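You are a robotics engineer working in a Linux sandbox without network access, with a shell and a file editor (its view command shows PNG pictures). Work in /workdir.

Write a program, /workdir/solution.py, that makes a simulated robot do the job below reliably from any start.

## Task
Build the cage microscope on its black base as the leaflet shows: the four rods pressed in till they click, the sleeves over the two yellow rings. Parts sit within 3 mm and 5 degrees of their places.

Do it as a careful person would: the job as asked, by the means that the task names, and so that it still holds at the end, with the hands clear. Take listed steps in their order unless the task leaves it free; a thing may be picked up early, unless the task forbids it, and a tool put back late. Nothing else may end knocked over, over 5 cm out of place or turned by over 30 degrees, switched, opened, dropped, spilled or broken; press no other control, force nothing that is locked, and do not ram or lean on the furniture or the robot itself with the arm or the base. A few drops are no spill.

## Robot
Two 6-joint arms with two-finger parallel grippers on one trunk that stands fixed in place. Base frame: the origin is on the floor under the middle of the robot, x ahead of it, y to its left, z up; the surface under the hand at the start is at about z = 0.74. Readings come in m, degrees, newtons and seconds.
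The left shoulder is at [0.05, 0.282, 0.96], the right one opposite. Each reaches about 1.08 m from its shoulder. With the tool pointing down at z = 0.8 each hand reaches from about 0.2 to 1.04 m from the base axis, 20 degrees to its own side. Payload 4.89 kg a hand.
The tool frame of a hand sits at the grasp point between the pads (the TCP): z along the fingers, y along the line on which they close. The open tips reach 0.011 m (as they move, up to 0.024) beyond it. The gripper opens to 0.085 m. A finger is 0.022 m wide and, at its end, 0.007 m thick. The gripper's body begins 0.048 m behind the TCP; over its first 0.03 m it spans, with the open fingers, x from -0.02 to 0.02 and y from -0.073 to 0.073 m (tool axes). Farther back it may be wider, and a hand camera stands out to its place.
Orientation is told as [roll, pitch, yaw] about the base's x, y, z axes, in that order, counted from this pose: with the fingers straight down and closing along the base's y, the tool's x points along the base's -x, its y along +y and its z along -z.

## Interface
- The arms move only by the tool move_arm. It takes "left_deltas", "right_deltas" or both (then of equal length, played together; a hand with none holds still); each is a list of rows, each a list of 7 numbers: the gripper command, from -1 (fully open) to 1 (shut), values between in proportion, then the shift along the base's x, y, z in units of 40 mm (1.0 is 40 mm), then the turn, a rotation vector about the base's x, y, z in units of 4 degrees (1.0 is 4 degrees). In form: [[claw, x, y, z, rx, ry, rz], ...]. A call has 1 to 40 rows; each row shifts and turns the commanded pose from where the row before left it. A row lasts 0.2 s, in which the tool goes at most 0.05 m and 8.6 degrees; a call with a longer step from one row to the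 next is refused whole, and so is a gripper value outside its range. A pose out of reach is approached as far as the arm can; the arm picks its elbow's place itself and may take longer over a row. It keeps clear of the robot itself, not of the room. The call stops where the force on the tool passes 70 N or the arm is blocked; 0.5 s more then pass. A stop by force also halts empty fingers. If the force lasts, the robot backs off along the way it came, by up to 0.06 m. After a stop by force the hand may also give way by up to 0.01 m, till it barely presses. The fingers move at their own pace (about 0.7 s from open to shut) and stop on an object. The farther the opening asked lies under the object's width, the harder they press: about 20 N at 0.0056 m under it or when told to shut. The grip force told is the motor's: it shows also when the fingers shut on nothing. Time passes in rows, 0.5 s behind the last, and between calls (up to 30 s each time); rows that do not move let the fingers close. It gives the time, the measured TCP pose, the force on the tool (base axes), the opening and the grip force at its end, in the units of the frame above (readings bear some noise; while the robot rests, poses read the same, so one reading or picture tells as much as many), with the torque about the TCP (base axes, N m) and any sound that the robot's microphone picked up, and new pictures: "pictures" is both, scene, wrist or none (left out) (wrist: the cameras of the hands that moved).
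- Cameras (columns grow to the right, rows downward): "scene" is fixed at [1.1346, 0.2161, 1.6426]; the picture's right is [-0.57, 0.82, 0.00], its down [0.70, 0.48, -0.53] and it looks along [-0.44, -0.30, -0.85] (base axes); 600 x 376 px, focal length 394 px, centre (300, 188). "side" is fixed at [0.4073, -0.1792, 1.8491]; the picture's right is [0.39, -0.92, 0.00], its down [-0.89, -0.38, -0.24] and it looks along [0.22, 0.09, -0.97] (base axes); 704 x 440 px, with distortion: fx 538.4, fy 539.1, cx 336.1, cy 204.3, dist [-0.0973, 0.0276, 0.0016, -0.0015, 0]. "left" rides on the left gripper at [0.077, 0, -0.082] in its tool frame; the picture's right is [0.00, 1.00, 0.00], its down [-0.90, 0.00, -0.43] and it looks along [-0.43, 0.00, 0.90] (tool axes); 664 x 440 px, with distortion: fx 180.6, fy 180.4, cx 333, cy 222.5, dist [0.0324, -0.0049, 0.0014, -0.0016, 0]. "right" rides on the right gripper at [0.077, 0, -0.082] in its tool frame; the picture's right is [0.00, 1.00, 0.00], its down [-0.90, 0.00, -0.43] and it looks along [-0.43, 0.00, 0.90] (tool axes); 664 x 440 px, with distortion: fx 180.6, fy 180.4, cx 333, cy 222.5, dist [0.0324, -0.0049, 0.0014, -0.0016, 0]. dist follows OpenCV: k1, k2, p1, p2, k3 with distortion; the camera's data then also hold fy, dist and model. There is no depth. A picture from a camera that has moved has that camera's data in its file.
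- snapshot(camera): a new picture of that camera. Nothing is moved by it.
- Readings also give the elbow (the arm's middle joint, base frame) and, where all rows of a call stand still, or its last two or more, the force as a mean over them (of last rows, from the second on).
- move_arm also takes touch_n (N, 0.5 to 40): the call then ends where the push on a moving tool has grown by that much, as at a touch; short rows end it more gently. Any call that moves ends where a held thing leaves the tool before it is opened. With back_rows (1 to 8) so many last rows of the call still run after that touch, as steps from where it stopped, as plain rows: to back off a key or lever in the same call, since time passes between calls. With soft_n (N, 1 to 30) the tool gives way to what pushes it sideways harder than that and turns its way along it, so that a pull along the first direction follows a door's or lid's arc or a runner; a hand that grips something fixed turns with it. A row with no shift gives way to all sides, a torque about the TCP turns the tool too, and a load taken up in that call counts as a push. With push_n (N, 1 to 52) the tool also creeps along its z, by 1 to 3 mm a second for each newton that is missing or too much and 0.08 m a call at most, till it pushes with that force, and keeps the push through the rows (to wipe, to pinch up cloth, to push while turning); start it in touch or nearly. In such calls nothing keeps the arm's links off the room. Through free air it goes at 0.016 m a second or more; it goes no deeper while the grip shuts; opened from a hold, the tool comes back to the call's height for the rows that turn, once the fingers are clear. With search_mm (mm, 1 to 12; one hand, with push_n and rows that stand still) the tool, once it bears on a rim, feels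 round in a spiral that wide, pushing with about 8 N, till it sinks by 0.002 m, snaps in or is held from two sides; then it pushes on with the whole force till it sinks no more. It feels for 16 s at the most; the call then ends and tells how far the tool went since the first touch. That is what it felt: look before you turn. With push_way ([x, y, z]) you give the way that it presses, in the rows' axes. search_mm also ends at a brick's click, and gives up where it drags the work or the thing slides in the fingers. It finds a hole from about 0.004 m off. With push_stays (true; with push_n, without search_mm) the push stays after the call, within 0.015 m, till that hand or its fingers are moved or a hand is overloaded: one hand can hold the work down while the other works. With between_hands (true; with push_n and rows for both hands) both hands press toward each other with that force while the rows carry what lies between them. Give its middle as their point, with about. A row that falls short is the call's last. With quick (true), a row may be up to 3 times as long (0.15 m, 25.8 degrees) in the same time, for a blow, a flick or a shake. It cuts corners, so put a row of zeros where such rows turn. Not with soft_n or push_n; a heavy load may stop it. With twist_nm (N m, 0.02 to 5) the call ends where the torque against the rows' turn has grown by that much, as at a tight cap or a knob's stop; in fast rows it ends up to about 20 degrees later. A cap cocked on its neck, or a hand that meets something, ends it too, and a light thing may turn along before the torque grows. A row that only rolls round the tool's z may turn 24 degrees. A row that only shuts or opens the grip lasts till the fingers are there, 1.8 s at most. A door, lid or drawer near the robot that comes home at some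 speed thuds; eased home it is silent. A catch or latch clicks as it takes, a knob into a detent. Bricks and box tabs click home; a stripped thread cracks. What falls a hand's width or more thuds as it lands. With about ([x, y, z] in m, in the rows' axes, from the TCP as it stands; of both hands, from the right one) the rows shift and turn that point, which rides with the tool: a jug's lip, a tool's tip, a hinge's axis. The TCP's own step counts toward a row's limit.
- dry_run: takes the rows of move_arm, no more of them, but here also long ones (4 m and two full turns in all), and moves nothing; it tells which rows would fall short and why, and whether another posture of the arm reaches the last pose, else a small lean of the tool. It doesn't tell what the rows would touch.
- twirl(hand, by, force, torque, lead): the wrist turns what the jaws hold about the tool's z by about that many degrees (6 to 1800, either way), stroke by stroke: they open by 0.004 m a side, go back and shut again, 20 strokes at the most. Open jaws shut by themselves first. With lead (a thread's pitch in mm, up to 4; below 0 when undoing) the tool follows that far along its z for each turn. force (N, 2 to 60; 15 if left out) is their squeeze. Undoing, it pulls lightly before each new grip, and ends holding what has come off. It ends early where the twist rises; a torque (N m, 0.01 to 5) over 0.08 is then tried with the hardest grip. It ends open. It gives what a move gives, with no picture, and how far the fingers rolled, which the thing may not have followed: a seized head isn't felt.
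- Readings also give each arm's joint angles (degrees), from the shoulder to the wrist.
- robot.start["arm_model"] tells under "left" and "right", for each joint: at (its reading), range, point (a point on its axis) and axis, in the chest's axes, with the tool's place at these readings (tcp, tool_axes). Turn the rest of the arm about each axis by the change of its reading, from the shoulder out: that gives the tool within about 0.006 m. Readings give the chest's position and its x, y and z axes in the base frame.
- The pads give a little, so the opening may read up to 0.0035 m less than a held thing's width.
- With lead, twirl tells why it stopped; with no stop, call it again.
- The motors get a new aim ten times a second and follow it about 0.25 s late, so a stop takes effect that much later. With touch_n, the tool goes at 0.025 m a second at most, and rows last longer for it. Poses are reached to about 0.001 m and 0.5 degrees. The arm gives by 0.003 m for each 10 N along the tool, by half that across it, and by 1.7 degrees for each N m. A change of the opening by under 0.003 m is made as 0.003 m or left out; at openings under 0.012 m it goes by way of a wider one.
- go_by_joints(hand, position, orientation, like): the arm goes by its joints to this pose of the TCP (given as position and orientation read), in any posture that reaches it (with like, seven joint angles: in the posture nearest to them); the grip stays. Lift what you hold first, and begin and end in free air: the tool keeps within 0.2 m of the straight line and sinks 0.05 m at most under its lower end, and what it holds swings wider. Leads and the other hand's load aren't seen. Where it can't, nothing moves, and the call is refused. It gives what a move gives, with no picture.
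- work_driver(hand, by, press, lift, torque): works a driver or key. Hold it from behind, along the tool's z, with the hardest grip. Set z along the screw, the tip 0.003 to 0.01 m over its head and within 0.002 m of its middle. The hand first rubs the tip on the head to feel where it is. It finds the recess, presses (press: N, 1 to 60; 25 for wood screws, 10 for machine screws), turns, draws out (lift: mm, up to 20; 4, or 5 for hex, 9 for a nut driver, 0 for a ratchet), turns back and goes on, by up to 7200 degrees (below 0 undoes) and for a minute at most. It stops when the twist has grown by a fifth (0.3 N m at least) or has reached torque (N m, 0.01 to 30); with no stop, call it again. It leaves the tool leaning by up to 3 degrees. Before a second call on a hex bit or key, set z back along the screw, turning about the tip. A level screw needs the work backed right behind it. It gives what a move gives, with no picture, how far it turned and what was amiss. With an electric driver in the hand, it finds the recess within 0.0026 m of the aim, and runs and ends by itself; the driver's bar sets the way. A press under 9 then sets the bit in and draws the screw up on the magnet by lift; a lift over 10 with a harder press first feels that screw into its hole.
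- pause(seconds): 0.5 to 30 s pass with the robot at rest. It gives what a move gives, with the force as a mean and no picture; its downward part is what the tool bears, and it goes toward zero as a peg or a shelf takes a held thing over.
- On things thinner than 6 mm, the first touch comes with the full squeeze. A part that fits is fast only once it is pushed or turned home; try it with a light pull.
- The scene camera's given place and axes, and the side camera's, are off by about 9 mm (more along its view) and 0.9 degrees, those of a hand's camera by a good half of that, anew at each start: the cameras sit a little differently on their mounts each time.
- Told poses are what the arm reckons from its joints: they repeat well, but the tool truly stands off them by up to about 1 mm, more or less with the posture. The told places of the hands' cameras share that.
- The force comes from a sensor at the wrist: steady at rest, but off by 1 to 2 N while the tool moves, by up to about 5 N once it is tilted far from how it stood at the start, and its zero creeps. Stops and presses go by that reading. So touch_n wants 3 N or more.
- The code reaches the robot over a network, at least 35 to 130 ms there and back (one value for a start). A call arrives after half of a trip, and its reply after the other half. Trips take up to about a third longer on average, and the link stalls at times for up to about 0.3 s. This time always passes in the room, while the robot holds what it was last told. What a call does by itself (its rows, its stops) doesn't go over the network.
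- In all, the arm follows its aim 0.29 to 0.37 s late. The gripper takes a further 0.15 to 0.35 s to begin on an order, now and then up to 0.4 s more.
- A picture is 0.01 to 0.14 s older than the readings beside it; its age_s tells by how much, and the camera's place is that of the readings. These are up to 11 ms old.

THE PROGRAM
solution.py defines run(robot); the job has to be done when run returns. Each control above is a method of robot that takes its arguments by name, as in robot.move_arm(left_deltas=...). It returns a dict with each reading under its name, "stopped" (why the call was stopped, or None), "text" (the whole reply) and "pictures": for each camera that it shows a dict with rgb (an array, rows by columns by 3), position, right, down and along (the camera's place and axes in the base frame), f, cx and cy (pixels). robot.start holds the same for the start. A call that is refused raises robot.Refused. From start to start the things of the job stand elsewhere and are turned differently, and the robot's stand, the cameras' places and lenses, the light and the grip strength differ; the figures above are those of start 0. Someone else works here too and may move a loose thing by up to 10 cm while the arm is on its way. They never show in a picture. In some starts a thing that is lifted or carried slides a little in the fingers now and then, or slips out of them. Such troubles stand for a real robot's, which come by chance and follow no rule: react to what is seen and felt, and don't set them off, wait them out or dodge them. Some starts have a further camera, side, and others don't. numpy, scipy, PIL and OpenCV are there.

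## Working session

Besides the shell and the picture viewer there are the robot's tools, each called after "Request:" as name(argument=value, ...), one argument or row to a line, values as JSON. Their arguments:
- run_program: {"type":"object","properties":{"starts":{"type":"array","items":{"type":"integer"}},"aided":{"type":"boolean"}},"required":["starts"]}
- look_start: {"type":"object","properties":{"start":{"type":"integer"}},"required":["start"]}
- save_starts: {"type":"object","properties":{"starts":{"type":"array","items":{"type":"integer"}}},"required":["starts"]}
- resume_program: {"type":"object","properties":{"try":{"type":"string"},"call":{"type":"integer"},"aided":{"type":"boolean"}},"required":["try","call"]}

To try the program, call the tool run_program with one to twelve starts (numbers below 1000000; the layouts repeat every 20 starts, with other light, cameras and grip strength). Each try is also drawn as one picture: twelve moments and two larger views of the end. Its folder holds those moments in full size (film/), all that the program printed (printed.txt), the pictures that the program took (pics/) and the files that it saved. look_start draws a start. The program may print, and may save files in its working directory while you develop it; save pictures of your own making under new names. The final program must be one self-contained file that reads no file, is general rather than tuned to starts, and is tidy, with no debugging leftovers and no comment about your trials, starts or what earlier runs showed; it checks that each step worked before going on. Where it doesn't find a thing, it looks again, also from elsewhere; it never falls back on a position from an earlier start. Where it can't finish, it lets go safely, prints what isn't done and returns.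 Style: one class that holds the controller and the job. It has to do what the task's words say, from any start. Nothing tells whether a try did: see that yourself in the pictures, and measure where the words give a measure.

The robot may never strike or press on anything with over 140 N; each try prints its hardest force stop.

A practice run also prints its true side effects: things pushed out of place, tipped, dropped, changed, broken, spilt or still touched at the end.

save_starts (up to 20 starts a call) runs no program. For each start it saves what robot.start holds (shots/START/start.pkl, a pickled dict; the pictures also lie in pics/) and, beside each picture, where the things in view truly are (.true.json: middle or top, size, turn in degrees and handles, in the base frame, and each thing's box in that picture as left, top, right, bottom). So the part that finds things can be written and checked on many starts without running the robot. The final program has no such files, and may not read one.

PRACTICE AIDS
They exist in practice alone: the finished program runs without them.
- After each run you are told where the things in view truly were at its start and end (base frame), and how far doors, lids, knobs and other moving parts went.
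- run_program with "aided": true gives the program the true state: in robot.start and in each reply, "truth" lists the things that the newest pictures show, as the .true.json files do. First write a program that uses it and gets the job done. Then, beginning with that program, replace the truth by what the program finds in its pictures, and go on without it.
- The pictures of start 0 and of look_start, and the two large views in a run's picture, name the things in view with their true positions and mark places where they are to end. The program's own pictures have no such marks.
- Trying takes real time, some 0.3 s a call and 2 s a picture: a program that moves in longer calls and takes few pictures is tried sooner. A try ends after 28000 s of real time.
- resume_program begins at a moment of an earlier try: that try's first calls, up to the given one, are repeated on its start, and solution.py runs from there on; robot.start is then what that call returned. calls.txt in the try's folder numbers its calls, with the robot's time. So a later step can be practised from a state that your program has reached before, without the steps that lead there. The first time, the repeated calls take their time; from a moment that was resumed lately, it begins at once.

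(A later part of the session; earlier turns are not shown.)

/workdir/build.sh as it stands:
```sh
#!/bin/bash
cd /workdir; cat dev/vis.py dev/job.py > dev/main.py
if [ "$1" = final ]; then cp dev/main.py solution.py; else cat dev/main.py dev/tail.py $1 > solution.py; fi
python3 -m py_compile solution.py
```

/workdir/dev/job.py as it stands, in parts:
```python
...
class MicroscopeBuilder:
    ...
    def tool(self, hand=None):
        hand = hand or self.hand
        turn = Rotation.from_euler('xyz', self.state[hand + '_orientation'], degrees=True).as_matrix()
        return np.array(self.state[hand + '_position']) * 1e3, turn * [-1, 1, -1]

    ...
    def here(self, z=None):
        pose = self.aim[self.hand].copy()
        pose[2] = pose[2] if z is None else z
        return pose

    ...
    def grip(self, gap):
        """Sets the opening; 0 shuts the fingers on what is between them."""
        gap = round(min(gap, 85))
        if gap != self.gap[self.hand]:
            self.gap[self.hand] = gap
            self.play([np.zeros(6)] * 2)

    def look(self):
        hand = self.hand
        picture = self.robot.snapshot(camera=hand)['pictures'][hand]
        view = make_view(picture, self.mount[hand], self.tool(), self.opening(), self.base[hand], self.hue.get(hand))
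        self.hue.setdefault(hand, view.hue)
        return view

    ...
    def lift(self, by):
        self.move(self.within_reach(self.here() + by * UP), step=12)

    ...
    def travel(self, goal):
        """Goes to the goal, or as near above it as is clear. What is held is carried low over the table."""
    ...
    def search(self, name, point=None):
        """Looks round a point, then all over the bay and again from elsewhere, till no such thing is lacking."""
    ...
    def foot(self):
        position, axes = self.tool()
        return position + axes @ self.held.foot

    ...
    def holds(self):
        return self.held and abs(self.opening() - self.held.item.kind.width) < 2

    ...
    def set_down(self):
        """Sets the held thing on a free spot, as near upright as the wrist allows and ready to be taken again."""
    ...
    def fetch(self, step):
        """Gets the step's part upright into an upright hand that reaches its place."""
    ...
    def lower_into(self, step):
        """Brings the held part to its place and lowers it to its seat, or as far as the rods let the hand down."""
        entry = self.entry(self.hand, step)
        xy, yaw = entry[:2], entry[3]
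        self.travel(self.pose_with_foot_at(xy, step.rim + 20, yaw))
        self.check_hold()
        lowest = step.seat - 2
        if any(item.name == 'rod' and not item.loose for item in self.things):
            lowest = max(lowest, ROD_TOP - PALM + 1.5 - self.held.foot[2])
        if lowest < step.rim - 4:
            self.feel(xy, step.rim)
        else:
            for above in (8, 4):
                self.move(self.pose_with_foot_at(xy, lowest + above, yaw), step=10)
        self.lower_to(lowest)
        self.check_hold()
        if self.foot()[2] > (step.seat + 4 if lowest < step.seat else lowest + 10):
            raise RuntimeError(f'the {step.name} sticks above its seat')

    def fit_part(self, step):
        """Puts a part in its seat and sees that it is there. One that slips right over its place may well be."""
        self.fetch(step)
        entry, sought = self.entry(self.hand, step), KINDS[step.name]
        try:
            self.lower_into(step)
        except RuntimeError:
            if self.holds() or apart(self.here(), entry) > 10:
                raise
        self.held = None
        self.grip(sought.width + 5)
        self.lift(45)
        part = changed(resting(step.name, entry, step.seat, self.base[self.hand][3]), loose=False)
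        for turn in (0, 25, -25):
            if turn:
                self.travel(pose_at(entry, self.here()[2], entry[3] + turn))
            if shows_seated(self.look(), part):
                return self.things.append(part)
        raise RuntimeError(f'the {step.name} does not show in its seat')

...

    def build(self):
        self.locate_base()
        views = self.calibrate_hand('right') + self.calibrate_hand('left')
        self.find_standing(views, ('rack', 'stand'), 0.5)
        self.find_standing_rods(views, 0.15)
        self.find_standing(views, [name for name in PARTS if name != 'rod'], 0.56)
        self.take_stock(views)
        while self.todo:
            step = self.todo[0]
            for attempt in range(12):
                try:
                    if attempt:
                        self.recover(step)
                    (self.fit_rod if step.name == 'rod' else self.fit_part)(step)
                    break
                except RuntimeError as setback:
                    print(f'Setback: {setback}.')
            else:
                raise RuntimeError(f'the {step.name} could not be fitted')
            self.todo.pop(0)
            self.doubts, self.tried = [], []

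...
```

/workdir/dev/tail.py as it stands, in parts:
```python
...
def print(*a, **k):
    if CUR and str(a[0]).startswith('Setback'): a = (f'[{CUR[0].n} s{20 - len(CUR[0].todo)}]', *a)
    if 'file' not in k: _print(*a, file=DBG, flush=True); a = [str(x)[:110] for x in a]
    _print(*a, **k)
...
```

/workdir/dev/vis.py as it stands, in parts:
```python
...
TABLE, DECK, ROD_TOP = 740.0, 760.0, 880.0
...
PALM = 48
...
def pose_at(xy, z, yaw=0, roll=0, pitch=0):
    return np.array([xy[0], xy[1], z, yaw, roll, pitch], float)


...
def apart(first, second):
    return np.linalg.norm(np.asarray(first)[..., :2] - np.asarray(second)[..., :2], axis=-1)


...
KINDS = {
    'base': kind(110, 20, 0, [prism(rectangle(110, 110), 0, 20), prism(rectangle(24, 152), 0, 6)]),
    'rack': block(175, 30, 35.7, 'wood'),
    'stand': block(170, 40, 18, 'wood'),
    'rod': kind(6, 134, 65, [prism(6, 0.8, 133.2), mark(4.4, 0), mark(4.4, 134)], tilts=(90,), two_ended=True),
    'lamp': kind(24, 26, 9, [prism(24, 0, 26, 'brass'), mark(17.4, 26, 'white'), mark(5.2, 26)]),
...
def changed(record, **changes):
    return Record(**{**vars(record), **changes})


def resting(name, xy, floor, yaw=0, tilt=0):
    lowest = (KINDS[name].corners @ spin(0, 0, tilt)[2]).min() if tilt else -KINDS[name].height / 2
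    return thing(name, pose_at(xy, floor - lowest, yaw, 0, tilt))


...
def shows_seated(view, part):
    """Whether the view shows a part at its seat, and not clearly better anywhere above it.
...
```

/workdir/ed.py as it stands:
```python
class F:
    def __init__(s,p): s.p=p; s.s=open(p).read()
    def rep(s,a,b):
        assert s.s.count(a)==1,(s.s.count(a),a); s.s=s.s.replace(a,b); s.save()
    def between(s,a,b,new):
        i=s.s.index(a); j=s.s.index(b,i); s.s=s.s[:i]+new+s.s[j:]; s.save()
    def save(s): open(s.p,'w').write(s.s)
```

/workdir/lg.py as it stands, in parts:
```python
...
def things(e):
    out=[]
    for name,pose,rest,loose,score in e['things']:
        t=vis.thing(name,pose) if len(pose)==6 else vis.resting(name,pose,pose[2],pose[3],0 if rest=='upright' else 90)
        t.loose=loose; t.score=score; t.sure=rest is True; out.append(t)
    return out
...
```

```bash
cd /workdir && python3 - <<'E'
import glob,re,collections,numpy as np
D=collections.defaultdict(list)
for f in glob.glob('runs/032_*/dbg.txt')+glob.glob('runs/029_*/dbg.txt'):
    name=None; k=collections.Counter()
    for l in open(f):
        m=re.search(r'picked\s+(?:ROUGH )?([a-z ]+?) \[.*\] \[\s*(\S+)\s+(\S+)\s+(\S+?)\s*\] ',l)
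        if m: name=m[1]; foot=float(m[4])
        if 'drew rod' in l: name='rod'; foot=0
        m=re.search(r'down (\w+) (\S+) \[(.*)\]',l)
        if m: D[name].append((m[1]=='True',float(m[2]),float(m[3].split()[2]),foot))
for n,v in D.items():
    v=np.array(v); print(f'{n:14s}',len(v),'touch',v[:,0].mean().round(2),'resid',np.percentile(v[:,1],[0,25,50,75,100]).round(1),'fz',np.percentile(v[:,2],[0,50,100]).round(1),'foot',np.median(v[:,3]))
E
```

```text
lamp           20 touch 0.35 resid [1.6 2.  2.  2.2 3.8] fz [-0.1  2.8  4.9] foot 41.3
diffuser       20 touch 0.75 resid [2.2 2.3 2.6 2.7 3. ] fz [0.  1.  4.8] foot 25.7
rod            89 touch 0.21 resid [1.3 2.1 2.2 2.3 2.7] fz [-1.5  3.9  5.7] foot 0.0
short sleeve   80 touch 0.02 resid [-1.2 -0.5  0.1  0.5 78.7] fz [-0.7  0.4  3.2] foot 34.4
green plate    20 touch 0.25 resid [0.  0.5 0.7 1.1 3. ] fz [-1.4  0.4  2. ] foot 22.2
cell           19 touch 0.05 resid [-0.9 -0.2  0.3  0.6  3.7] fz [-0.3  0.5  2.7] foot 34.5
red plate      20 touch 0.4 resid [1.6 2.  2.2 2.3 7.3] fz [-0.4  3.3  4.8] foot 22.25
objective      19 touch 0.16 resid [1.1 1.8 2.1 2.1 2.4] fz [0.  3.8 4.6] foot 46.0
long sleeve    38 touch 0.39 resid [1.3 1.8 2.  2.1 3.9] fz [-0.2  2.9  5.6] foot 44.6
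blue plate     19 touch 0.32 resid [1.2 2.  2.2 2.2 2.3] fz [-0.4  2.8  4.1] foot 22.3
draw tube      19 touch 0.21 resid [1.4 2.  2.1 2.2 2.3] fz [0.3 4.  4.9] foot 55.9
eyepiece       20 touch 0.2 resid [1.7 1.9 2.  2.1 6. ] fz [1.  3.8 4.6] foot 45.0
cover          19 touch 0.0 resid [1.8 2.  2.  2.1 2.4] fz [1.6 4.1 5.5] foot 25.2
```

```bash
cd /workdir && python3 - <<'E'
from ed import F
j=F('dev/job.py')
j.rep('''            lowest = max(lowest, ROD_TOP - PALM + 1.5 - self.held.foot[2])
''','''            links = 5 if 'plate' in step.name else 0  # round a plate, the fingers' links pass right over the rods
            lowest = max(lowest, ROD_TOP - PALM + links + 1.5 - self.held.foot[2])
''')
j.between('''    def fit_part(self, step):''','''    def build(self):''','''    def sees_seated(self, step):
        """Whether the step's part shows in its seat to the hand over it, from one of three sides."""
        entry = self.entry(self.hand, step)
        part = changed(resting(step.name, entry, step.seat, self.base[self.hand][3]), loose=False)
        for turn in (0, 25, -25):
            if turn:
                self.travel(pose_at(entry, self.here()[2], entry[3] + turn))
            if shows_seated(self.look(), part):
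                self.things.append(part)
                return True
        return False

    def fit_part(self, step):
        """Puts a part in its seat and sees that it is there."""
        self.fetch(step)
        self.lower_into(step)
        self.held = None
        self.grip(KINDS[step.name].width + 5)
        self.lift(45)
        if not self.sees_seated(step):
            raise RuntimeError(f'the {step.name} does not show in its seat')

    # ------------------------------------------------------------ the job

    def recover(self, step):
        """Frees the hand after a setback and seeks what was lost or moved. True if the part has gone into its seat."""
        where = self.tool()[0]
        if self.holds():
            self.lift(25)
            self.set_down()
            return False
        in_place = step.name != 'rod' and apart(where, self.entry(self.hand, step)) < 10
        self.held = None
        self.grip(KINDS[step.name].width + (5 if in_place else 11))
        self.lift(45)
        if in_place and self.sees_seated(step):
            return True
        self.search(step.name, where)
        return False

''')
j.rep('''                    if attempt:
                        self.recover(step)
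                    (self.fit_rod if step.name == 'rod' else self.fit_part)(step)
                    break
''','''                    if not (attempt and self.recover(step)):
                        (self.fit_rod if step.name == 'rod' else self.fit_part)(step)
                    break
''')
E
./build.sh; cat hops.py | head -30
```

```text
import sys,glob,re
for d in sorted(glob.glob(f'runs/{sys.argv[1]}_*')):
    out=[];name=None
    for l in open(d+'/dbg.txt'):
        m=re.search(r'picked\s+(?:ROUGH )?([a-z ]+?) \[',l)
        if m: name=m[1]
        if 'drew rod' in l: name='rod'
        m=re.search(r' (\w)\]   in after (\d+) \[\s*(\S+)\s+(\S+)\s*\]',l)
        if m: out.append(f"{''.join(w[0] for w in name.split()) if ' ' in name else name[:3]}/{m[1]}{m[2]}"+(f'({m[3]},{m[4]})' if int(m[2])>2 else ''))
        if 'does not go in' in l: out.append('FAIL')
        if 'sticks' in l: out.append('STICKS')
    print(d[-2:],' '.join(out))
```

```bash
cd /workdir && sed -n '/^\[24[0-9] /,/^\[26[0-9] /p;/^\[37[0-9] /,/^\[41[0-9] /p' runs/032_start60/dbg.txt | cut -c1-200; sed -n '245,256p;378,404p' runs/032_start60/calls.txt | cut -c1-200
```

```text
[248 t574 r] picked  short sleeve [883.9 -20.9 752.5   0.    0.    0. ] [0. 0. 0.] [ 0.2  0.  34.2] 14.0
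[252 t583 r]   in after 0 [0.2 0. ] [ 0.2  0.  34.2]
[253 t584 r]   down True 76.9 [-0.8  0.2  0.3]
[253 t584 r] at lower_into the short sleeve sticks above its seat [ 784.9 -140.6  910.4  -45.     0.     0. ] True
[253 s10] Setback: the short sleeve sticks above its seat.
[259 t597 r] did set_down [ 625.  -100.3  835.9    0.     0.     0. ] short sleeve [ 624.8 -100.3  752.5    0.     0.     0. ] s0.70 e0
[259 t597 r] did recover [ 625.  -100.3  835.9    0.     0.     0. ] short sleeve [ 624.8 -100.3  752.5    0.     0.     0. ] s0.70 e0
[266 t607 r] picked  short sleeve [ 625.3 -101.3  752.5    0.     0.     0. ] [0. 0. 0.] [-0.  -0.  34.4] 14.0
[376 t849 l] picked  blue plate [844.8 252.4 745.   64.    0.    0. ] [64.  0.  0.] [ 0.9 -0.  21.8] 54.0
[401 t920 l] at lower_into the blue plate does not go in [ 765.6 -119.9  899.7   -0.     0.     0. ] True
[401 s16] Setback: the blue plate does not go in.
[407 t933 l] did set_down [ 625.7 -100.3  826.1    0.     0.     0. ] blue plate [ 624.8 -100.3  745.     0.     0.     0. ] s0.70 e0
[407 t933 l] did recover [ 625.7 -100.3  826.1    0.     0.     0. ] blue plate [ 624.8 -100.3  745.     0.     0.     0. ] s0.70 e0
[414 t944 l] at [623.8 -99.7 782.2   0.1   0.1  -0.2] ['fit_part', 'pick'] [ 0.6  1.4 -0.4] 36.4 []
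245 569.0 s move_arm
246 570.7 s move_arm
247 572.6 s move_arm
248 573.9 s move_arm
249 577.4 s move_arm
250 578.5 s move_arm
251 579.6 s move_arm
252 582.7 s move_arm
253 583.9 s move_arm
254 585.4 s move_arm
255 588.8 s move_arm
256 590.1 s move_arm
378 855.9 s move_arm
379 856.9 s move_arm
380 859.8 s move_arm
381 862.7 s move_arm
382 865.5 s move_arm
383 868.5 s move_arm
384 871.3 s move_arm
385 874.2 s move_arm
386 877.1 s move_arm
387 880.0 s move_arm
388 882.9 s move_arm
389 885.8 s move_arm
390 888.7 s move_arm
391 891.5 s move_arm
392 894.4 s move_arm
393 897.3 s move_arm
394 900.2 s move_arm
395 903.1 s move_arm
396 906.0 s move_arm
397 908.9 s move_arm
398 911.8 s move_arm
399 914.7 s move_arm
400 917.5 s move_arm
401 920.4 s move_arm
402 921.9 s move_arm
403 925.3 s move_arm
404 926.6 s move_arm
```

Request:
run_program(
  starts=[63,66,67,68,69,70,71,72,73,74,75,76],
  aided=true,
)

```text
start 63: the program ran to its end; ended at 1018 s after 469 calls; force stops 0; side effects: none; picture: runs/033_start63/film.png
truly, at the start (base frame, m): lamp puck middle [0.658, -0.32, 0.753], turned 80.0 degrees; opal diffuser middle [0.68, -0.247, 0.745], turned -77.0 degrees; short cage sleeve middle [0.531, -0.062, 0.752], turned -87.0 degrees; short cage sleeve middle [0.531, -0.24, 0.752], turned -15.0 degrees; green cage plate middle [0.584, 0.063, 0.745], turned -81.0 degrees; short cage sleeve middle [0.432, 0.193, 0.752], turned -81.0 degrees; short cage sleeve middle [0.501, 0.007, 0.752], turned 104.0 degrees; red cage plate middle [0.66, 0.282, 0.745], turned -20.0 degrees; long cage sleeve middle [0.526, -0.105, 0.757], turned -66.0 degrees; long cage sleeve middle [0.726, 0.111, 0.757], turned 42.0 degrees; blue cage plate middle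 [0.689, 0.004, 0.745], turned -72.0 degrees; specimen cell middle [0.706, -0.431, 0.747], turned 46.0 degrees; cage objective middle [0.481, -0.044, 0.756], turned 110.0 degrees; draw tube middle [0.644, -0.421, 0.767], turned 31.0 degrees; cage eyepiece middle [0.465, -0.343, 0.76], turned 128.0 degrees; eyepiece cover middle [0.51, -0.167, 0.746], turned -135.0 degrees
truly, at the end (base frame, m): lamp puck middle [0.615, -0.12, 0.758], turned 80.0 degrees; opal diffuser middle [0.615, -0.12, 0.768], turned -77.0 degrees; short cage sleeve middle [0.635, -0.14, 0.773], turned -134.0 degrees; short cage sleeve middle [0.595, -0.1, 0.772], turned -55.0 degrees; green cage plate middle [0.615, -0.12, 0.79], turned -90.0 degrees; short cage sleeve middle [0.595, -0.1, 0.807], turned -145.0 degrees; short cage sleeve middle [0.635, -0.14, 0.807], turned 56.0 degrees; red cage plate middle [0.615, -0.121, 0.825], turned 0.0 degrees; long cage sleeve middle [0.635, -0.141, 0.847], turned -108.0 degrees; long cage sleeve middle [0.595, -0.1, 0.847], turned -3.0 degrees; blue cage plate middle [0.615, -0.121, 0.87], turned -90.0 degrees; specimen cell middle [0.615, -0.12, 0.796], turned 47.0 degrees; cage objective middle [0.615, -0.121, 0.825], turned 111.0 degrees; draw tube middle [0.615, -0.121, 0.888], turned 31.0 degrees; cage eyepiece middle [0.615, -0.121, 0.917], turned 128.0 degrees; eyepiece cover middle [0.616, -0.121, 0.934], turned -132.0 degrees
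[263 s11] Setback: stopped in row 12 (left hand): the held thing left the tool; the commanded pose is now the measured o
[334 s14] Setback: stopped in row 7 (left hand): the held thing left the tool; the commanded pose is now the measured on
The microscope is built.
cpu 47

start 66: the program ran to its end; ended at 1059 s after 465 calls; force stops 0; side effects: none; picture: runs/033_start66/film.png
truly, at the start (base frame, m): lamp puck middle [0.856, -0.083, 0.753], turned 87.0 degrees; opal diffuser middle [0.746, -0.526, 0.745], turned -91.0 degrees; short cage sleeve middle [0.638, -0.192, 0.752], turned -124.0 degrees; short cage sleeve middle [0.783, -0.275, 0.752], turned 161.0 degrees; green cage plate middle [0.816, 0.035, 0.745], turned -49.0 degrees; short cage sleeve middle [0.825, 0.179, 0.752], turned 27.0 degrees; short cage sleeve middle [0.611, 0.039, 0.752], turned -147.0 degrees; red cage plate middle [0.73, 0.223, 0.745], turned 156.0 degrees; long cage sleeve middle [0.89, 0.039, 0.757], turned -138.0 degrees; long cage sleeve middle [0.676, -0.145, 0.757], turned -37.0 degrees; blue cage plate middle [0.625, 0.228, 0.745], turned -157.0 degrees; specimen cell middle [0.653, -0.363, 0.747], turned -83.0 degrees; cage objective middle [0.854, -0.512, 0.756], turned 66.0 degrees; draw tube middle [0.86, -0.348, 0.767], turned 90.0 degrees; cage eyepiece middle [0.678, -0.304, 0.76], turned -46.0 degrees; eyepiece cover middle [0.628, -0.467, 0.746], turned -166.0 degrees
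truly, at the end (base frame, m): lamp puck middle [0.765, -0.17, 0.758], turned 87.0 degrees; opal diffuser middle [0.765, -0.17, 0.768], turned -92.0 degrees; short cage sleeve middle [0.745, -0.15, 0.772], turned -169.0 degrees; short cage sleeve middle [0.785, -0.19, 0.773], turned 122.0 degrees; green cage plate middle [0.765, -0.17, 0.79], turned -90.0 degrees; short cage sleeve middle [0.745, -0.15, 0.807], turned -139.0 degrees; short cage sleeve middle [0.785, -0.19, 0.807], turned 169.0 degrees; red cage plate middle [0.765, -0.17, 0.825], turned -180.0 degrees; long cage sleeve middle [0.745, -0.15, 0.847], turned 177.0 degrees; long cage sleeve middle [0.785, -0.19, 0.847], turned -82.0 degrees; blue cage plate middle [0.765, -0.17, 0.87], turned 180.0 degrees; specimen cell middle [0.765, -0.169, 0.796], turned -78.0 degrees; cage objective middle [0.764, -0.17, 0.825], turned 66.0 degrees; draw tube middle [0.765, -0.17, 0.888], turned 90.0 degrees; cage eyepiece middle [0.766, -0.17, 0.917], turned -46.0 degrees; eyepiece cover middle [0.766, -0.17, 0.934], turned -166.0 degrees
The microscope is built.
cpu 36

start 67: the program ran to its end; ended at 1067 s after 484 calls; force stops 0; side effects: none; picture: runs/033_start67/film.png
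truly, at the start (base frame, m): lamp puck middle [0.648, -0.325, 0.753], turned -141.0 degrees; opal diffuser middle [0.856, -0.379, 0.745], turned 139.0 degrees; short cage sleeve middle [0.597, 0.071, 0.752], turned 152.0 degrees; short cage sleeve middle [0.728, -0.05, 0.752], turned -97.0 degrees; green cage plate middle [0.668, -0.003, 0.745], turned 100.0 degrees; short cage sleeve middle [0.771, 0.23, 0.752], turned 72.0 degrees; short cage sleeve middle [0.831, 0.172, 0.752], turned -119.0 degrees; red cage plate middle [0.854, 0.239, 0.745], turned -72.0 degrees; long cage sleeve middle [0.582, -0.028, 0.757], turned 123.0 degrees; long cage sleeve middle [0.708, 0.177, 0.757], turned -43.0 degrees; blue cage plate middle [0.845, 0.044, 0.745], turned -14.0 degrees; specimen cell middle [0.676, -0.232, 0.747], turned 41.0 degrees; cage objective middle [0.589, -0.286, 0.756], turned -171.0 degrees; draw tube middle [0.859, -0.267, 0.767], turned -46.0 degrees; cage eyepiece middle [0.822, -0.478, 0.76], turned 86.0 degrees; eyepiece cover middle [0.784, -0.38, 0.746], turned -111.0 degrees
truly, at the end (base frame, m): lamp puck middle [0.765, -0.17, 0.758], turned -145.0 degrees; opal diffuser middle [0.765, -0.169, 0.768], turned 139.0 degrees; short cage sleeve middle [0.745, -0.15, 0.772], turned 95.0 degrees; short cage sleeve middle [0.785, -0.19, 0.772], turned -155.0 degrees; green cage plate middle [0.765, -0.17, 0.79], turned 89.0 degrees; short cage sleeve middle [0.745, -0.15, 0.807], turned 32.0 degrees; short cage sleeve middle [0.785, -0.19, 0.807], turned 124.0 degrees; red cage plate middle [0.765, -0.17, 0.825], turned -90.0 degrees; long cage sleeve middle [0.785, -0.19, 0.847], turned 80.0 degrees; long cage sleeve middle [0.745, -0.15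, 0.847], turned -164.0 degrees; blue cage plate middle [0.765, -0.17, 0.87], turned 0.0 degrees; specimen cell middle [0.765, -0.17, 0.796], turned 34.0 degrees; cage objective middle [0.765, -0.169, 0.825], turned -170.0 degrees; draw tube middle [0.765, -0.17, 0.888], turned -45.0 degrees; cage eyepiece middle [0.765, -0.17, 0.917], turned 86.0 degrees; eyepiece cover middle [0.765, -0.17, 0.934], turned -111.0 degrees
[55 s0] Setback: the fingers missed the lamp.
The microscope is built.
cpu 40

start 68: the program ran to its end; ended at 1342 s after 605 calls; force stops 1, the hardest at 90 N; side effects: none; picture: runs/033_start68/film.png
truly, at the start (base frame, m): lamp puck middle [0.752, -0.258, 0.753], turned 56.0 degrees; opal diffuser middle [0.644, -0.369, 0.745], turned -128.0 degrees; short cage sleeve middle [0.547, 0.047, 0.752], turned 152.0 degrees; short cage sleeve middle [0.616, -0.016, 0.752], turned -175.0 degrees; green cage plate middle [0.802, 0.099, 0.745], turned -14.0 degrees; short cage sleeve middle [0.615, -0.085, 0.752], turned 154.0 degrees; short cage sleeve middle [0.824, 0.248, 0.752], turned 29.0 degrees; red cage plate middle [0.603, 0.169, 0.745], turned 112.0 degrees; long cage sleeve middle [0.813, 0.325, 0.757], turned -175.0 degrees; long cage sleeve middle [0.652, -0.062, 0.757], turned 177.0 degrees; blue cage plate middle [0.744, 0.418, 0.745], turned -5.0 degrees; specimen cell middle [0.566, -0.089, 0.747], turned 54.0 degrees; cage objective middle [0.601, -0.157, 0.756], turned -86.0 degrees; draw tube middle [0.595, 0.069, 0.767], turned 90.0 degrees; cage eyepiece middle [0.538, -0.162, 0.76], turned -172.0 degrees; eyepiece cover middle [0.674, 0.081, 0.746], turned 107.0 degrees
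truly, at the end (base frame, m): lamp puck middle [0.715, -0.02, 0.758], turned 55.0 degrees; opal diffuser middle [0.715, -0.02, 0.768], turned -126.0 degrees; short cage sleeve middle [0.547, 0.047, 0.752], turned 152.0 degrees; short cage sleeve middle [0.735, -0.04, 0.772], turned 150.0 degrees; green cage plate middle [0.715, -0.02, 0.79], turned 0.0 degrees; short cage sleeve middle [0.695, 0.0, 0.773], turned 111.0 degrees; short cage sleeve middle [0.824, 0.248, 0.752], turned 29.0 degrees; red cage plate middle [0.603, 0.169, 0.745], turned 112.0 degrees; long cage sleeve middle [0.813, 0.325, 0.757], turned -175.0 degrees; long cage sleeve middle [0.652, -0.062, 0.757], turned 177.0 degrees; blue cage plate middle [0.744, 0.418, 0.745], turned -5.0 degrees; specimen cell middle [0.703, -0.015, 0.802], turned -65.0 degrees; cage objective middle [0.601, -0.157, 0.756], turned -86.0 degrees; draw tube middle [0.595, 0.069, 0.767], turned 90.0 degrees; cage eyepiece middle [0.538, -0.162, 0.76], turned -172.0 degrees; eyepiece cover middle [0.674, 0.081, 0.746], turned 107.0 degrees
[71 s1] Setback: stopped in row 3 (right hand): the held thing left the tool; the commanded pose is now the measured o
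[161 s4] Setback: stopped in row 7 (left hand): the force on the tool passed its limit at 90 N (the readings are from a
[218 s4] Setback: the fingers missed the rod.
[235 s4] Setback: the fingers missed the rod.
[258 s4] Setback: stopped in row 3 (left hand): the held thing left the tool; the commanded pose is now the measured on
[275 s4] Setback: the fingers missed the rod.
[292 s4] Setback: the fingers missed the rod.
[429 s9] Setback: stopped in row 14 (right hand): the held thing left the tool; the commanded pose is now the measured 
Stopped: no cell is to be seen. Not done: cell, short sleeve, short sleeve, red plate, objective, long sleeve, long sleeve, blue plate, draw tube, eyepi
cpu 108

start 69: the program ran to its end; ended at 935 s after 436 calls; force stops 0; side effects: none; picture: runs/033_start69/film.png
truly, at the start (base frame, m): lamp puck middle [0.509, -0.318, 0.753], turned 2.0 degrees; opal diffuser middle [0.481, -0.136, 0.745], turned -133.0 degrees; short cage sleeve middle [0.496, -0.014, 0.752], turned -31.0 degrees; short cage sleeve middle [0.658, -0.122, 0.752], turned 101.0 degrees; green cage plate middle [0.59, 0.139, 0.745], turned 101.0 degrees; short cage sleeve middle [0.449, 0.035, 0.752], turned 123.0 degrees; short cage sleeve middle [0.727, 0.298, 0.752], turned 180.0 degrees; red cage plate middle [0.659, 0.369, 0.745], turned 94.0 degrees; long cage sleeve middle [0.578, 0.203, 0.757], turned 125.0 degrees; long cage sleeve middle [0.721, 0.167, 0.757], turned 96.0 degrees; blue cage plate middle [0.678, 0.08, 0.745], turned 16.0 degrees; specimen cell middle [0.667, -0.392, 0.747], turned 1.0 degrees; cage objective middle [0.634, 0.212, 0.756], turned 117.0 degrees; draw tube middle [0.5, -0.224, 0.767],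 turned 37.0 degrees; cage eyepiece middle [0.508, 0.045, 0.76], turned -167.0 degrees; eyepiece cover middle [0.696, -0.192, 0.746], turned 3.0 degrees
truly, at the end (base frame, m): lamp puck middle [0.615, -0.02, 0.758], turned 11.0 degrees; opal diffuser middle [0.615, -0.021, 0.768], turned -133.0 degrees; short cage sleeve middle [0.595, 0.0, 0.773], turned -75.0 degrees; short cage sleeve middle [0.635, -0.04, 0.772], turned 31.0 degrees; green cage plate middle [0.615, -0.021, 0.79], turned 90.0 degrees; short cage sleeve middle [0.635, -0.04, 0.807], turned 76.0 degrees; short cage sleeve middle [0.595, 0.0, 0.807], turned 128.0 degrees; red cage plate middle [0.615, -0.02, 0.825], turned 90.0 degrees; long cage sleeve middle [0.595, 0.0, 0.847], turned 80.0 degrees; long cage sleeve middle [0.635, -0.04, 0.847], turned 51.0 degrees; blue cage plate middle [0.615, -0.02, 0.87], turned 90.0 degrees; specimen cell middle [0.615, -0.02, 0.796], turned 1.0 degrees; cage objective middle [0.615, -0.021, 0.825], turned 117.0 degrees; draw tube middle [0.615, -0.02, 0.888], turned 37.0 degrees; cage eyepiece middle [0.615, -0.02, 0.917], turned -168.0 degrees; eyepiece cover middle [0.615, -0.02, 0.934], turned 3.0 degrees
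[277 s12] Setback: the red plate sticks above its seat.
[290 s12] Setback: stopped in row 3 (left hand): the held thing left the tool; the commanded pose is now the measured on
The microscope is built.
cpu 39

start 70: the program ran to its end; ended at 906 s after 407 calls; force stops 0; side effects: none; picture: runs/033_start70/film.png
truly, at the start (base frame, m): lamp puck middle [0.505, -0.122, 0.753], turned -14.0 degrees; opal diffuser middle [0.76, -0.191, 0.745], turned -83.0 degrees; short cage sleeve middle [0.761, -0.139, 0.752], turned 57.0 degrees; short cage sleeve middle [0.694, -0.045, 0.752], turned -17.0 degrees; green cage plate middle [0.529, -0.039, 0.745], turned 72.0 degrees; short cage sleeve middle [0.588, -0.251, 0.752], turned 174.0 degrees; short cage sleeve middle [0.557, -0.105, 0.752], turned 154.0 degrees; red cage plate middle [0.732, 0.017, 0.745], turned -78.0 degrees; long cage sleeve middle [0.518, 0.125, 0.757], turned -168.0 degrees; long cage sleeve middle [0.705, 0.188, 0.757], turned 132.0 degrees; blue cage plate middle [0.723, -0.31, 0.745], turned -21.0 degrees; specimen cell middle [0.707, -0.507, 0.747], turned 86.0 degrees; cage objective middle [0.736, -0.055, 0.756], turned -130.0 degrees; draw tube middle [0.535, -0.405, 0.767], turned -158.0 degrees; cage eyepiece middle [0.567, -0.35, 0.76], turned 11.0 degrees; eyepiece cover middle [0.752, -0.418, 0.746], turned 171.0 degrees
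truly, at the end (base frame, m): lamp puck middle [0.665, -0.17, 0.758], turned -14.0 degrees; opal diffuser middle [0.665, -0.17, 0.768], turned -83.0 degrees; short cage sleeve middle [0.685, -0.19, 0.772], turned 55.0 degrees; short cage sleeve middle [0.645, -0.15, 0.807], turned -59.0 degrees; green cage plate middle [0.665, -0.17, 0.79], turned 90.0 degrees; short cage sleeve middle [0.645, -0.15, 0.772], turned 118.0 degrees; short cage sleeve middle [0.685, -0.19, 0.807], turned 106.0 degrees; red cage plate middle [0.665, -0.17, 0.825], turned -90.0 degrees; long cage sleeve middle [0.685, -0.191, 0.847], turned 146.0 degrees; long cage sleeve middle [0.645, -0.15, 0.847], turned 86.0 degrees; blue cage plate middle [0.665, -0.17, 0.87], turned 0.0 degrees; specimen cell middle [0.665, -0.17, 0.796], turned 81.0 degrees; cage objective middle [0.665, -0.171, 0.825], turned -129.0 degrees; draw tube middle [0.665, -0.17, 0.888], turned -158.0 degrees; cage eyepiece middle [0.665, -0.17, 0.917], turned 11.0 degrees; eyepiece cover middle [0.665, -0.169, 0.934], turned 171.0 degrees
The microscope is built.
cpu 38

start 71: the program ran to its end; ended at 856 s after 408 calls; force stops 0; side effects: none; picture: runs/033_start71/film.png
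truly, at the start (base frame, m): lamp puck middle [0.527, -0.249, 0.753], turned -92.0 degrees; opal diffuser middle [0.469, 0.12, 0.745], turned 136.0 degrees; short cage sleeve middle [0.709, 0.002, 0.752], turned -125.0 degrees; short cage sleeve middle [0.435, 0.184, 0.752], turned 30.0 degrees; green cage plate middle [0.447, 0.383, 0.745], turned -119.0 degrees; short cage sleeve middle [0.552, 0.235, 0.752], turned 114.0 degrees; short cage sleeve middle [0.436, 0.243, 0.752], turned -148.0 degrees; red cage plate middle [0.694, 0.405, 0.745], turned 145.0 degrees; long cage sleeve middle [0.599, 0.216, 0.757], turned 57.0 degrees; long cage sleeve middle [0.732, 0.243, 0.757], turned -35.0 degrees; blue cage plate middle [0.707, 0.179, 0.745], turned 56.0 degrees; specimen cell middle [0.653, -0.27, 0.747], turned 41.0 degrees; cage objective middle [0.581, -0.33, 0.756], turned -133.0 degrees; draw tube middle [0.698, -0.077, 0.767], turned 175.0 degrees; cage eyepiece middle [0.688, -0.135, 0.76], turned -71.0 degrees; eyepiece cover middle [0.49, 0.0, 0.746], turned -154.0 degrees
truly, at the end (base frame, m): lamp puck middle [0.615, 0.029, 0.758], turned -93.0 degrees; opal diffuser middle [0.614, 0.029, 0.768], turned 137.0 degrees; short cage sleeve middle [0.635, 0.01, 0.772], turned 151.0 degrees; short cage sleeve middle [0.635, 0.01, 0.807], turned -12.0 degrees; green cage plate middle [0.615, 0.03, 0.79], turned -90.0 degrees; short cage sleeve middle [0.595, 0.05, 0.773], turned 80.0 degrees; short cage sleeve middle [0.595, 0.05, 0.807], turned 168.0 degrees; red cage plate middle [0.615, 0.03, 0.825], turned 90.0 degrees; long cage sleeve middle [0.635, 0.01, 0.847], turned 13.0 degrees; long cage sleeve middle [0.595, 0.05, 0.847], turned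 -80.0 degrees; blue cage plate middle [0.615, 0.03, 0.87], turned 90.0 degrees; specimen cell middle [0.614, 0.029, 0.796], turned 35.0 degrees; cage objective middle [0.615, 0.03, 0.825], turned -133.0 degrees; draw tube middle [0.615, 0.03, 0.888], turned 175.0 degrees; cage eyepiece middle [0.615, 0.03, 0.917], turned -71.0 degrees; eyepiece cover middle [0.616, 0.03, 0.934], turned -154.0 degrees
The microscope is built.
cpu 33

start 72: the program ran to its end; ended at 914 s after 417 calls; force stops 0; side effects: none; picture: runs/033_start72/film.png
truly, at the start (base frame, m): lamp puck middle [0.539, -0.219, 0.753], turned 158.0 degrees; opal diffuser middle [0.81, -0.18, 0.745], turned -17.0 degrees; short cage sleeve middle [0.722, 0.287, 0.752], turned 60.0 degrees; short cage sleeve middle [0.822, 0.076, 0.752], turned 110.0 degrees; green cage plate middle [0.574, 0.319, 0.745], turned 75.0 degrees; short cage sleeve middle [0.817, 0.007, 0.752], turned -48.0 degrees; short cage sleeve middle [0.782, 0.023, 0.752], turned -46.0 degrees; red cage plate middle [0.675, 0.06, 0.745], turned -94.0 degrees; long cage sleeve middle [0.541, -0.157, 0.757], turned -118.0 degrees; long cage sleeve middle [0.824, 0.305, 0.757], turned 63.0 degrees; blue cage plate middle [0.715, 0.146, 0.745], turned -107.0 degrees; specimen cell middle [0.764, -0.318, 0.747], turned 91.0 degrees; cage objective middle [0.602, -0.149, 0.756], turned 16.0 degrees; draw tube middle [0.594, -0.085, 0.767], turned -93.0 degrees; cage eyepiece middle [0.78, -0.259, 0.76], turned 15.0 degrees; eyepiece cover middle [0.604, -0.373, 0.746], turned 128.0 degrees
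truly, at the end (base frame, m): lamp puck middle [0.715, -0.07, 0.758], turned 157.0 degrees; opal diffuser middle [0.715, -0.07, 0.768], turned -17.0 degrees; short cage sleeve middle [0.695, -0.05, 0.807], turned 12.0 degrees; short cage sleeve middle [0.735, -0.09, 0.807], turned 64.0 degrees; green cage plate middle [0.715, -0.07, 0.79], turned 90.0 degrees; short cage sleeve middle [0.695, -0.051, 0.773], turned -81.0 degrees; short cage sleeve middle [0.735, -0.09, 0.772], turned -93.0 degrees; red cage plate middle [0.715, -0.07, 0.825], turned -90.0 degrees; long cage sleeve middle [0.735, -0.09, 0.847], turned -163.0 degrees; long cage sleeve middle [0.695, -0.051, 0.847], turned 16.0 degrees; blue cage plate middle [0.715, -0.07, 0.87], turned -90.0 degrees; specimen cell middle [0.715, -0.07, 0.796], turned 91.0 degrees; cage objective middle [0.716, -0.07, 0.825], turned 46.0 degrees; draw tube middle [0.715, -0.07, 0.888], turned -95.0 degrees; cage eyepiece middle [0.715, -0.07, 0.917], turned 4.0 degrees; eyepiece cover middle [0.715, -0.07, 0.934], turned 127.0 degrees
[371 s18] Setback: the eyepiece is not where it was.
The microscope is built.
cpu 48

start 73: the program ran to its end; ended at 978 s after 449 calls; force stops 0; side effects: none; picture: runs/033_start73/film.png
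truly, at the start (base frame, m): lamp puck middle [0.714, -0.252, 0.753], turned 116.0 degrees; opal diffuser middle [0.443, -0.139, 0.745], turned -21.0 degrees; short cage sleeve middle [0.57, -0.114, 0.752], turned 134.0 degrees; short cage sleeve middle [0.534, -0.126, 0.752], turned 160.0 degrees; green cage plate middle [0.702, 0.215, 0.745], turned -170.0 degrees; short cage sleeve middle [0.592, 0.15, 0.752], turned 150.0 degrees; short cage sleeve middle [0.588, 0.113, 0.752], turned -60.0 degrees; red cage plate middle [0.47, 0.261, 0.745], turned 95.0 degrees; long cage sleeve middle [0.639, 0.232, 0.757], turned 72.0 degrees; long cage sleeve middle [0.474, 0.099, 0.757], turned -3.0 degrees; blue cage plate middle [0.688, 0.122, 0.745], turned 42.0 degrees; specimen cell middle [0.49, -0.042, 0.747], turned -21.0 degrees; cage objective middle [0.453, -0.33, 0.756], turned -78.0 degrees; draw tube middle [0.718, -0.101, 0.767], turned -170.0 degrees; cage eyepiece middle [0.475, 0.023, 0.76], turned -170.0 degrees; eyepiece cover middle [0.501, -0.209, 0.746], turned -7.0 degrees
truly, at the end (base frame, m): lamp puck middle [0.615, -0.02, 0.758], turned 116.0 degrees; opal diffuser middle [0.615, -0.02, 0.768], turned -21.0 degrees; short cage sleeve middle [0.635, -0.04, 0.772], turned 40.0 degrees; short cage sleeve middle [0.595, 0.0, 0.772], turned 126.0 degrees; green cage plate middle [0.615, -0.02, 0.79], turned -90.0 degrees; short cage sleeve middle [0.595, 0.0, 0.807], turned 102.0 degrees; short cage sleeve middle [0.635, -0.04, 0.807], turned -146.0 degrees; red cage plate middle [0.615, -0.02, 0.825], turned 90.0 degrees; long cage sleeve middle [0.595, 0.0, 0.847], turned -34.0 degrees; long cage sleeve middle [0.635, -0.04, 0.847],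 turned -48.0 degrees; blue cage plate middle [0.615, -0.02, 0.87], turned 0.0 degrees; specimen cell middle [0.615, -0.02, 0.796], turned -20.0 degrees; cage objective middle [0.615, -0.02, 0.825], turned -78.0 degrees; draw tube middle [0.615, -0.02, 0.888], turned -170.0 degrees; cage eyepiece middle [0.615, -0.019, 0.917], turned -169.0 degrees; eyepiece cover middle [0.615, -0.019, 0.934], turned -3.0 degrees
[379 s18] Setback: stopped in row 3 (right hand): the held thing left the tool; the commanded pose is now the measured o
[418 s19] Setback: stopped in row 8 (right hand): the held thing left the tool; the commanded pose is now the measured o
The microscope is built.
cpu 43

start 74: the program ran to its end; ended at 1162 s after 508 calls; force stops 0; side effects: none; picture: runs/033_start74/film.png
truly, at the start (base frame, m): lamp puck middle [0.765, -0.319, 0.753], turned -73.0 degrees; opal diffuser middle [0.503, -0.297, 0.745], turned -7.0 degrees; short cage sleeve middle [0.701, 0.323, 0.752], turned -22.0 degrees; short cage sleeve middle [0.745, 0.092, 0.752], turned 13.0 degrees; green cage plate middle [0.53, 0.119, 0.745], turned 46.0 degrees; short cage sleeve middle [0.569, 0.23, 0.752], turned 153.0 degrees; short cage sleeve middle [0.501, -0.143, 0.752], turned -9.0 degrees; red cage plate middle [0.725, 0.166, 0.745], turned -83.0 degrees; long cage sleeve middle [0.515, 0.227, 0.757], turned 176.0 degrees; long cage sleeve middle [0.654, 0.368, 0.757], turned 60.0 degrees; blue cage plate middle [0.647, 0.127, 0.745], turned -10.0 degrees; specimen cell middle [0.72, -0.125, 0.747], turned 115.0 degrees; cage objective middle [0.692, -0.329, 0.756], turned -75.0 degrees; draw tube middle [0.728, 0.054, 0.755], turned 107.0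 degrees; cage eyepiece middle [0.563, -0.098, 0.76], turned -113.0 degrees; eyepiece cover middle [0.574, 0.04, 0.746], turned 21.0 degrees
truly, at the end (base frame, m): opal diffuser middle [0.665, -0.021, 0.768], turned -7.0 degrees; short cage sleeve middle [0.645, 0.0, 0.807], turned -143.0 degrees; short cage sleeve middle [0.685, -0.04, 0.772], turned -124.0 degrees; green cage plate middle [0.665, -0.02, 0.79], turned 0.0 degrees; short cage sleeve middle [0.685, -0.04, 0.807], turned 52.0 degrees; short cage sleeve middle [0.645, 0.0, 0.773], turned -60.0 degrees; red cage plate middle [0.665, -0.02, 0.825], turned -90.0 degrees; long cage sleeve middle [0.685, -0.041, 0.847], turned 132.0 degrees; long cage sleeve middle [0.645, 0.0, 0.847], turned 14.0 degrees; blue cage plate middle [0.665, -0.02, 0.87], turned 0.0 degrees; specimen cell middle [0.666, -0.021, 0.796], turned 117.0 degrees; cage objective middle [0.665, -0.02, 0.825], turned -76.0 degrees; draw tube middle [0.665, -0.02, 0.888], turned 34.0 degrees; cage eyepiece middle [0.665, -0.02, 0.917], turned -108.0 degrees; eyepiece cover middle [0.665, -0.02, 0.934], turned 36.0 degrees; cage rod middle [0.685, -0.04, 0.813], turned -135.0 degrees
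[222 s8] Setback: stopped in row 16 (left hand): the held thing left the tool; the commanded pose is now the measured o
The microscope is built.
cpu 98

start 75: the program ran to its end; ended at 1021 s after 469 calls; force stops 0; side effects: none; picture: runs/033_start75/film.png
truly, at the start (base frame, m): lamp puck middle [0.476, 0.109, 0.753], turned 16.0 degrees; opal diffuser middle [0.49, 0.028, 0.745], turned -176.0 degrees; short cage sleeve middle [0.682, 0.006, 0.752], turned 152.0 degrees; short cage sleeve middle [0.476, -0.02, 0.752], turned 14.0 degrees; green cage plate middle [0.515, -0.252, 0.745], turned -148.0 degrees; short cage sleeve middle [0.444, 0.22, 0.752], turned 97.0 degrees; short cage sleeve middle [0.57, 0.282, 0.752], turned -18.0 degrees; red cage plate middle [0.641, 0.08, 0.745], turned 15.0 degrees; long cage sleeve middle [0.437, 0.153, 0.757], turned 102.0 degrees; long cage sleeve middle [0.651, -0.204, 0.757], turned 71.0 degrees; blue cage plate middle [0.574, 0.355, 0.745], turned 92.0 degrees; specimen cell middle [0.691, -0.423, 0.747], turned 78.0 degrees; cage objective middle [0.56, -0.399, 0.756], turned 149.0 degrees; draw tube middle [0.542, -0.001, 0.767], turned -72.0 degrees; cage eyepiece middle [0.702, -0.246, 0.76], turned -86.0 degrees; eyepiece cover middle [0.5, -0.136, 0.746], turned -118.0 degrees
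truly, at the end (base frame, m): lamp puck middle [0.615, -0.07, 0.758], turned 16.0 degrees; opal diffuser middle [0.615, -0.07, 0.768], turned 169.0 degrees; short cage sleeve middle [0.635, -0.09, 0.772], turned -124.0 degrees; short cage sleeve middle [0.595, -0.05, 0.772], turned -38.0 degrees; green cage plate middle [0.615, -0.07, 0.79], turned 180.0 degrees; short cage sleeve middle [0.635, -0.09, 0.807], turned 55.0 degrees; short cage sleeve middle [0.595, -0.05, 0.807], turned -60.0 degrees; red cage plate middle [0.615, -0.07, 0.825], turned 0.0 degrees; long cage sleeve middle [0.595, -0.05, 0.847], turned 57.0 degrees; long cage sleeve middle [0.635, -0.09, 0.847], turned 27.0 degrees; blue cage plate middle [0.615, -0.07, 0.87], turned 90.0 degrees; specimen cell middle [0.615, -0.07, 0.796], turned 79.0 degrees; cage objective middle [0.615, -0.07, 0.825], turned 149.0 degrees; draw tube middle [0.615, -0.07, 0.888], turned -72.0 degrees; cage eyepiece middle [0.616, -0.07, 0.917], turned -85.0 degrees; eyepiece cover middle [0.616, -0.07, 0.934], turned -118.0 degrees
[399 s16] Setback: the blue plate sticks above its seat.
The microscope is built.
cpu 49

start 76: the program ran to its end; ended at 921 s after 434 calls; force stops 0; side effects: none; picture: runs/033_start76/film.png
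truly, at the start (base frame, m): lamp puck middle [0.44, -0.069, 0.753], turned 98.0 degrees; opal diffuser middle [0.419, -0.019, 0.745], turned 124.0 degrees; short cage sleeve middle [0.515, -0.175, 0.752], turned 147.0 degrees; short cage sleeve middle [0.698, -0.053, 0.752], turned -41.0 degrees; green cage plate middle [0.668, 0.182, 0.745], turned 168.0 degrees; short cage sleeve middle [0.548, 0.147, 0.752], turned -32.0 degrees; short cage sleeve middle [0.504, 0.184, 0.752], turned 10.0 degrees; red cage plate middle [0.511, 0.35, 0.745], turned 140.0 degrees; long cage sleeve middle [0.568, 0.07, 0.757], turned 171.0 degrees; long cage sleeve middle [0.486, 0.096, 0.757], turned 24.0 degrees; blue cage plate middle [0.497, 0.04, 0.745], turned -82.0 degrees; specimen cell middle [0.477, -0.349, 0.747], turned 104.0 degrees; cage objective middle [0.648, 0.053, 0.756], turned 137.0 degrees; draw tube middle [0.538, -0.116, 0.767], turned 96.0 degrees; cage eyepiece middle [0.486, -0.068, 0.76], turned 75.0 degrees; eyepiece cover middle [0.657, -0.145, 0.746], turned -128.0 degrees
truly, at the end (base frame, m): lamp puck middle [0.615, -0.021, 0.758], turned 99.0 degrees; opal diffuser middle [0.615, -0.021, 0.768], turned 123.0 degrees; short cage sleeve middle [0.595, 0.0, 0.772], turned 81.0 degrees; short cage sleeve middle [0.635, -0.04, 0.807], turned -83.0 degrees; green cage plate middle [0.615, -0.02, 0.79], turned 180.0 degrees; short cage sleeve middle [0.635, -0.04, 0.773], turned -79.0 degrees; short cage sleeve middle [0.595, 0.0, 0.807], turned -33.0 degrees; red cage plate middle [0.615, -0.02, 0.825], turned -180.0 degrees; long cage sleeve middle [0.635, -0.041, 0.847], turned 141.0 degrees; long cage sleeve middle [0.595, 0.0, 0.847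], turned -21.0 degrees; blue cage plate middle [0.615, -0.02, 0.87], turned -90.0 degrees; specimen cell middle [0.615, -0.02, 0.796], turned 100.0 degrees; cage objective middle [0.615, -0.02, 0.825], turned 122.0 degrees; draw tube middle [0.615, -0.02, 0.888], turned 96.0 degrees; cage eyepiece middle [0.615, -0.02, 0.917], turned 75.0 degrees; eyepiece cover middle [0.615, -0.021, 0.934], turned -128.0 degrees
The microscope is built.
cpu 34
```

```bash
cd /workdir && sed -n '/^\[14[0-9] /,$p' runs/033_start68/dbg.txt | grep -v "stock\|down\|in after [0-3] " | cut -c1-230 | head -70
```

```text
[148 t322 l] heard: snap
[160 t344 l] drew rod [723.3 279.7 813.    0.    0.    1.2] [ 0.7 -0.  93.1]
[161 t347 l] at [720.8 259.9 914.8   7.9   5.    0.1] ['enter_rod', 'travel'] [0.3 5.3 0. ] 6.1 []
[161 s4] Setback: stopped in row 7 (left hand): the force on the tool passed its limit at 90 N (the readings are from after the stop); the commanded pose is now the measured one.
[168 t357 l] sighted [ -2.9   0.  137.2] -1.6
[207 t453 l]   in after 35 [ 4.1 -0.4] [ -2.9   0.  137.2]
[210 t457 l] did return_rod [636.7 279.4 920.    0.    0.    1.6] rod [632.3 279.7 813.    0.    0.    0. ] s0.70 e0
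[210 t457 l] did recover [636.7 279.4 920.    0.    0.    1.6] rod [632.3 279.7 813.    0.    0.    0. ] s0.70 e0
[218 s4] Setback: the fingers missed the rod.
[227 t485 l] did recover [734.2 279.7 903.    0.    0.    0. ] rod [677.1 279.7 813.    0.    0.    0. ] s1.00 e0
[235 s4] Setback: the fingers missed the rod.
[250 t528 l] inspect rod [623.7 284.1 781.1 177.4  -0.3  90.2] s0.95 e0 -> rod [625.3 284.1 779.  177.7   0.   90. ] s0.92 e46
[250 t528 l] did recover [623.7 284.1 841.1  80.    0.    0. ] rod [625.3 284.1 779.  177.7   0.   90. ] s0.92 e46
[258 t542 l] at [591.7 285.3 816.7  -2.7   0.    0. ] ['pick'] [ 0.   0.  -0.7] 0.0 []
[258 s4] Setback: stopped in row 3 (left hand): the held thing left the tool; the commanded pose is now the measured one.
[267 t555 l] did recover [698.7 285.3 903.    0.    0.    0. ] rod [632.1 279.7 813.    0.    0.    0. ] s1.00 e0
[275 s4] Setback: the fingers missed the rod.
[284 t584 l] did recover [734.4 279.7 903.    0.    0.    0. ] rod [677.1 279.7 813.    0.    0.    0. ] s1.00 e0
[292 s4] Setback: the fingers missed the rod.
[307 t626 l] inspect rod [619.1 286.  781.7 176.  -11.3  89.6] s0.93 e0 -> rod [621.7 285.4 779.  176.4   0.   90. ] s0.93 e46
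[307 t626 l] did recover [619.1 286.  841.7  80.    0.    0. ] rod [621.7 285.4 779.  176.4   0.   90. ] s0.93 e46
[315 t640 l] picked  rod [623.1 285.4 779.   -3.6   0.   90. ] [-3.6  0.   0. ] [32.4 -0.  18.2] 5.5
[324 t668 r] did hand_over [ 556.2   -8.6 1050.6    0.     0.     0. ] rod [734.2  -0.3 813.    0.    0.    0. ] s0.70 e0
[330 t682 r] sighted [-1.1  0.  96.7] -0.7
[345 t712 r] heard: snap
[357 t738 l] drew rod [767.9 279.6 813.    0.    0.    1.2] [ 0.4  0.  93.7]
[367 t761 l] heard: snap
[377 t778 l] picked  short sleeve [615.4 -15.8 752.5   0.    0.    0. ] [0. 0. 0.] [-0.3  0.  34.6] 14.1
[394 t818 r] picked  short sleeve [615.5 -84.5 752.5   0.    0.    0. ] [0. 0. 0.] [-0.3 -0.  34.5] 14.1
[411 t860 l] picked  green plate [800.8  99.4 745.  -14.1   0.    0. ] [-14.1   0.    0. ] [-1.1  0.  22.2] 54.0
[428 t898 r] picked  cell [566.2 -89.4 747.5   0.    0.    0. ] [0. 0. 0.] [ 0.2 -0.  34.4] 26.8
[429 t902 r] at [715.5 -21.1 917.1   0.   -0.1   0.1] ['fit_part', 'travel'] [-1.2 -0.5  0.4] 0.0 []
[429 t902 r] heard: thud
[429 t902 r] at lower_into stopped in row 14 (right hand): the held thing left the tool; the commanded pose is now the measured one [715.5 -21.1 917.1   0.   -0.1   0.1] False
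[429 s9] Setback: stopped in row 14 (right hand): the held thing left the tool; the commanded pose is now the measured one.
[432 t905 r] NOT seated cell
[434 t907 r] NOT seated cell
[436 t910 r] NOT seated cell
[484 t1020 r] did recover [842.1 -50.3 930.    0.    0.    0. ] green plate [714.2 -20.3 790.   -0.    0.    0. ] s1.00 e0
Stopped: no cell is to be seen. Not done: cell, short sleeve, short sleeve, red plate, objective, long sleeve, long sleeve, blue plate, draw tube, eyepiece, cover
cpu 108
```

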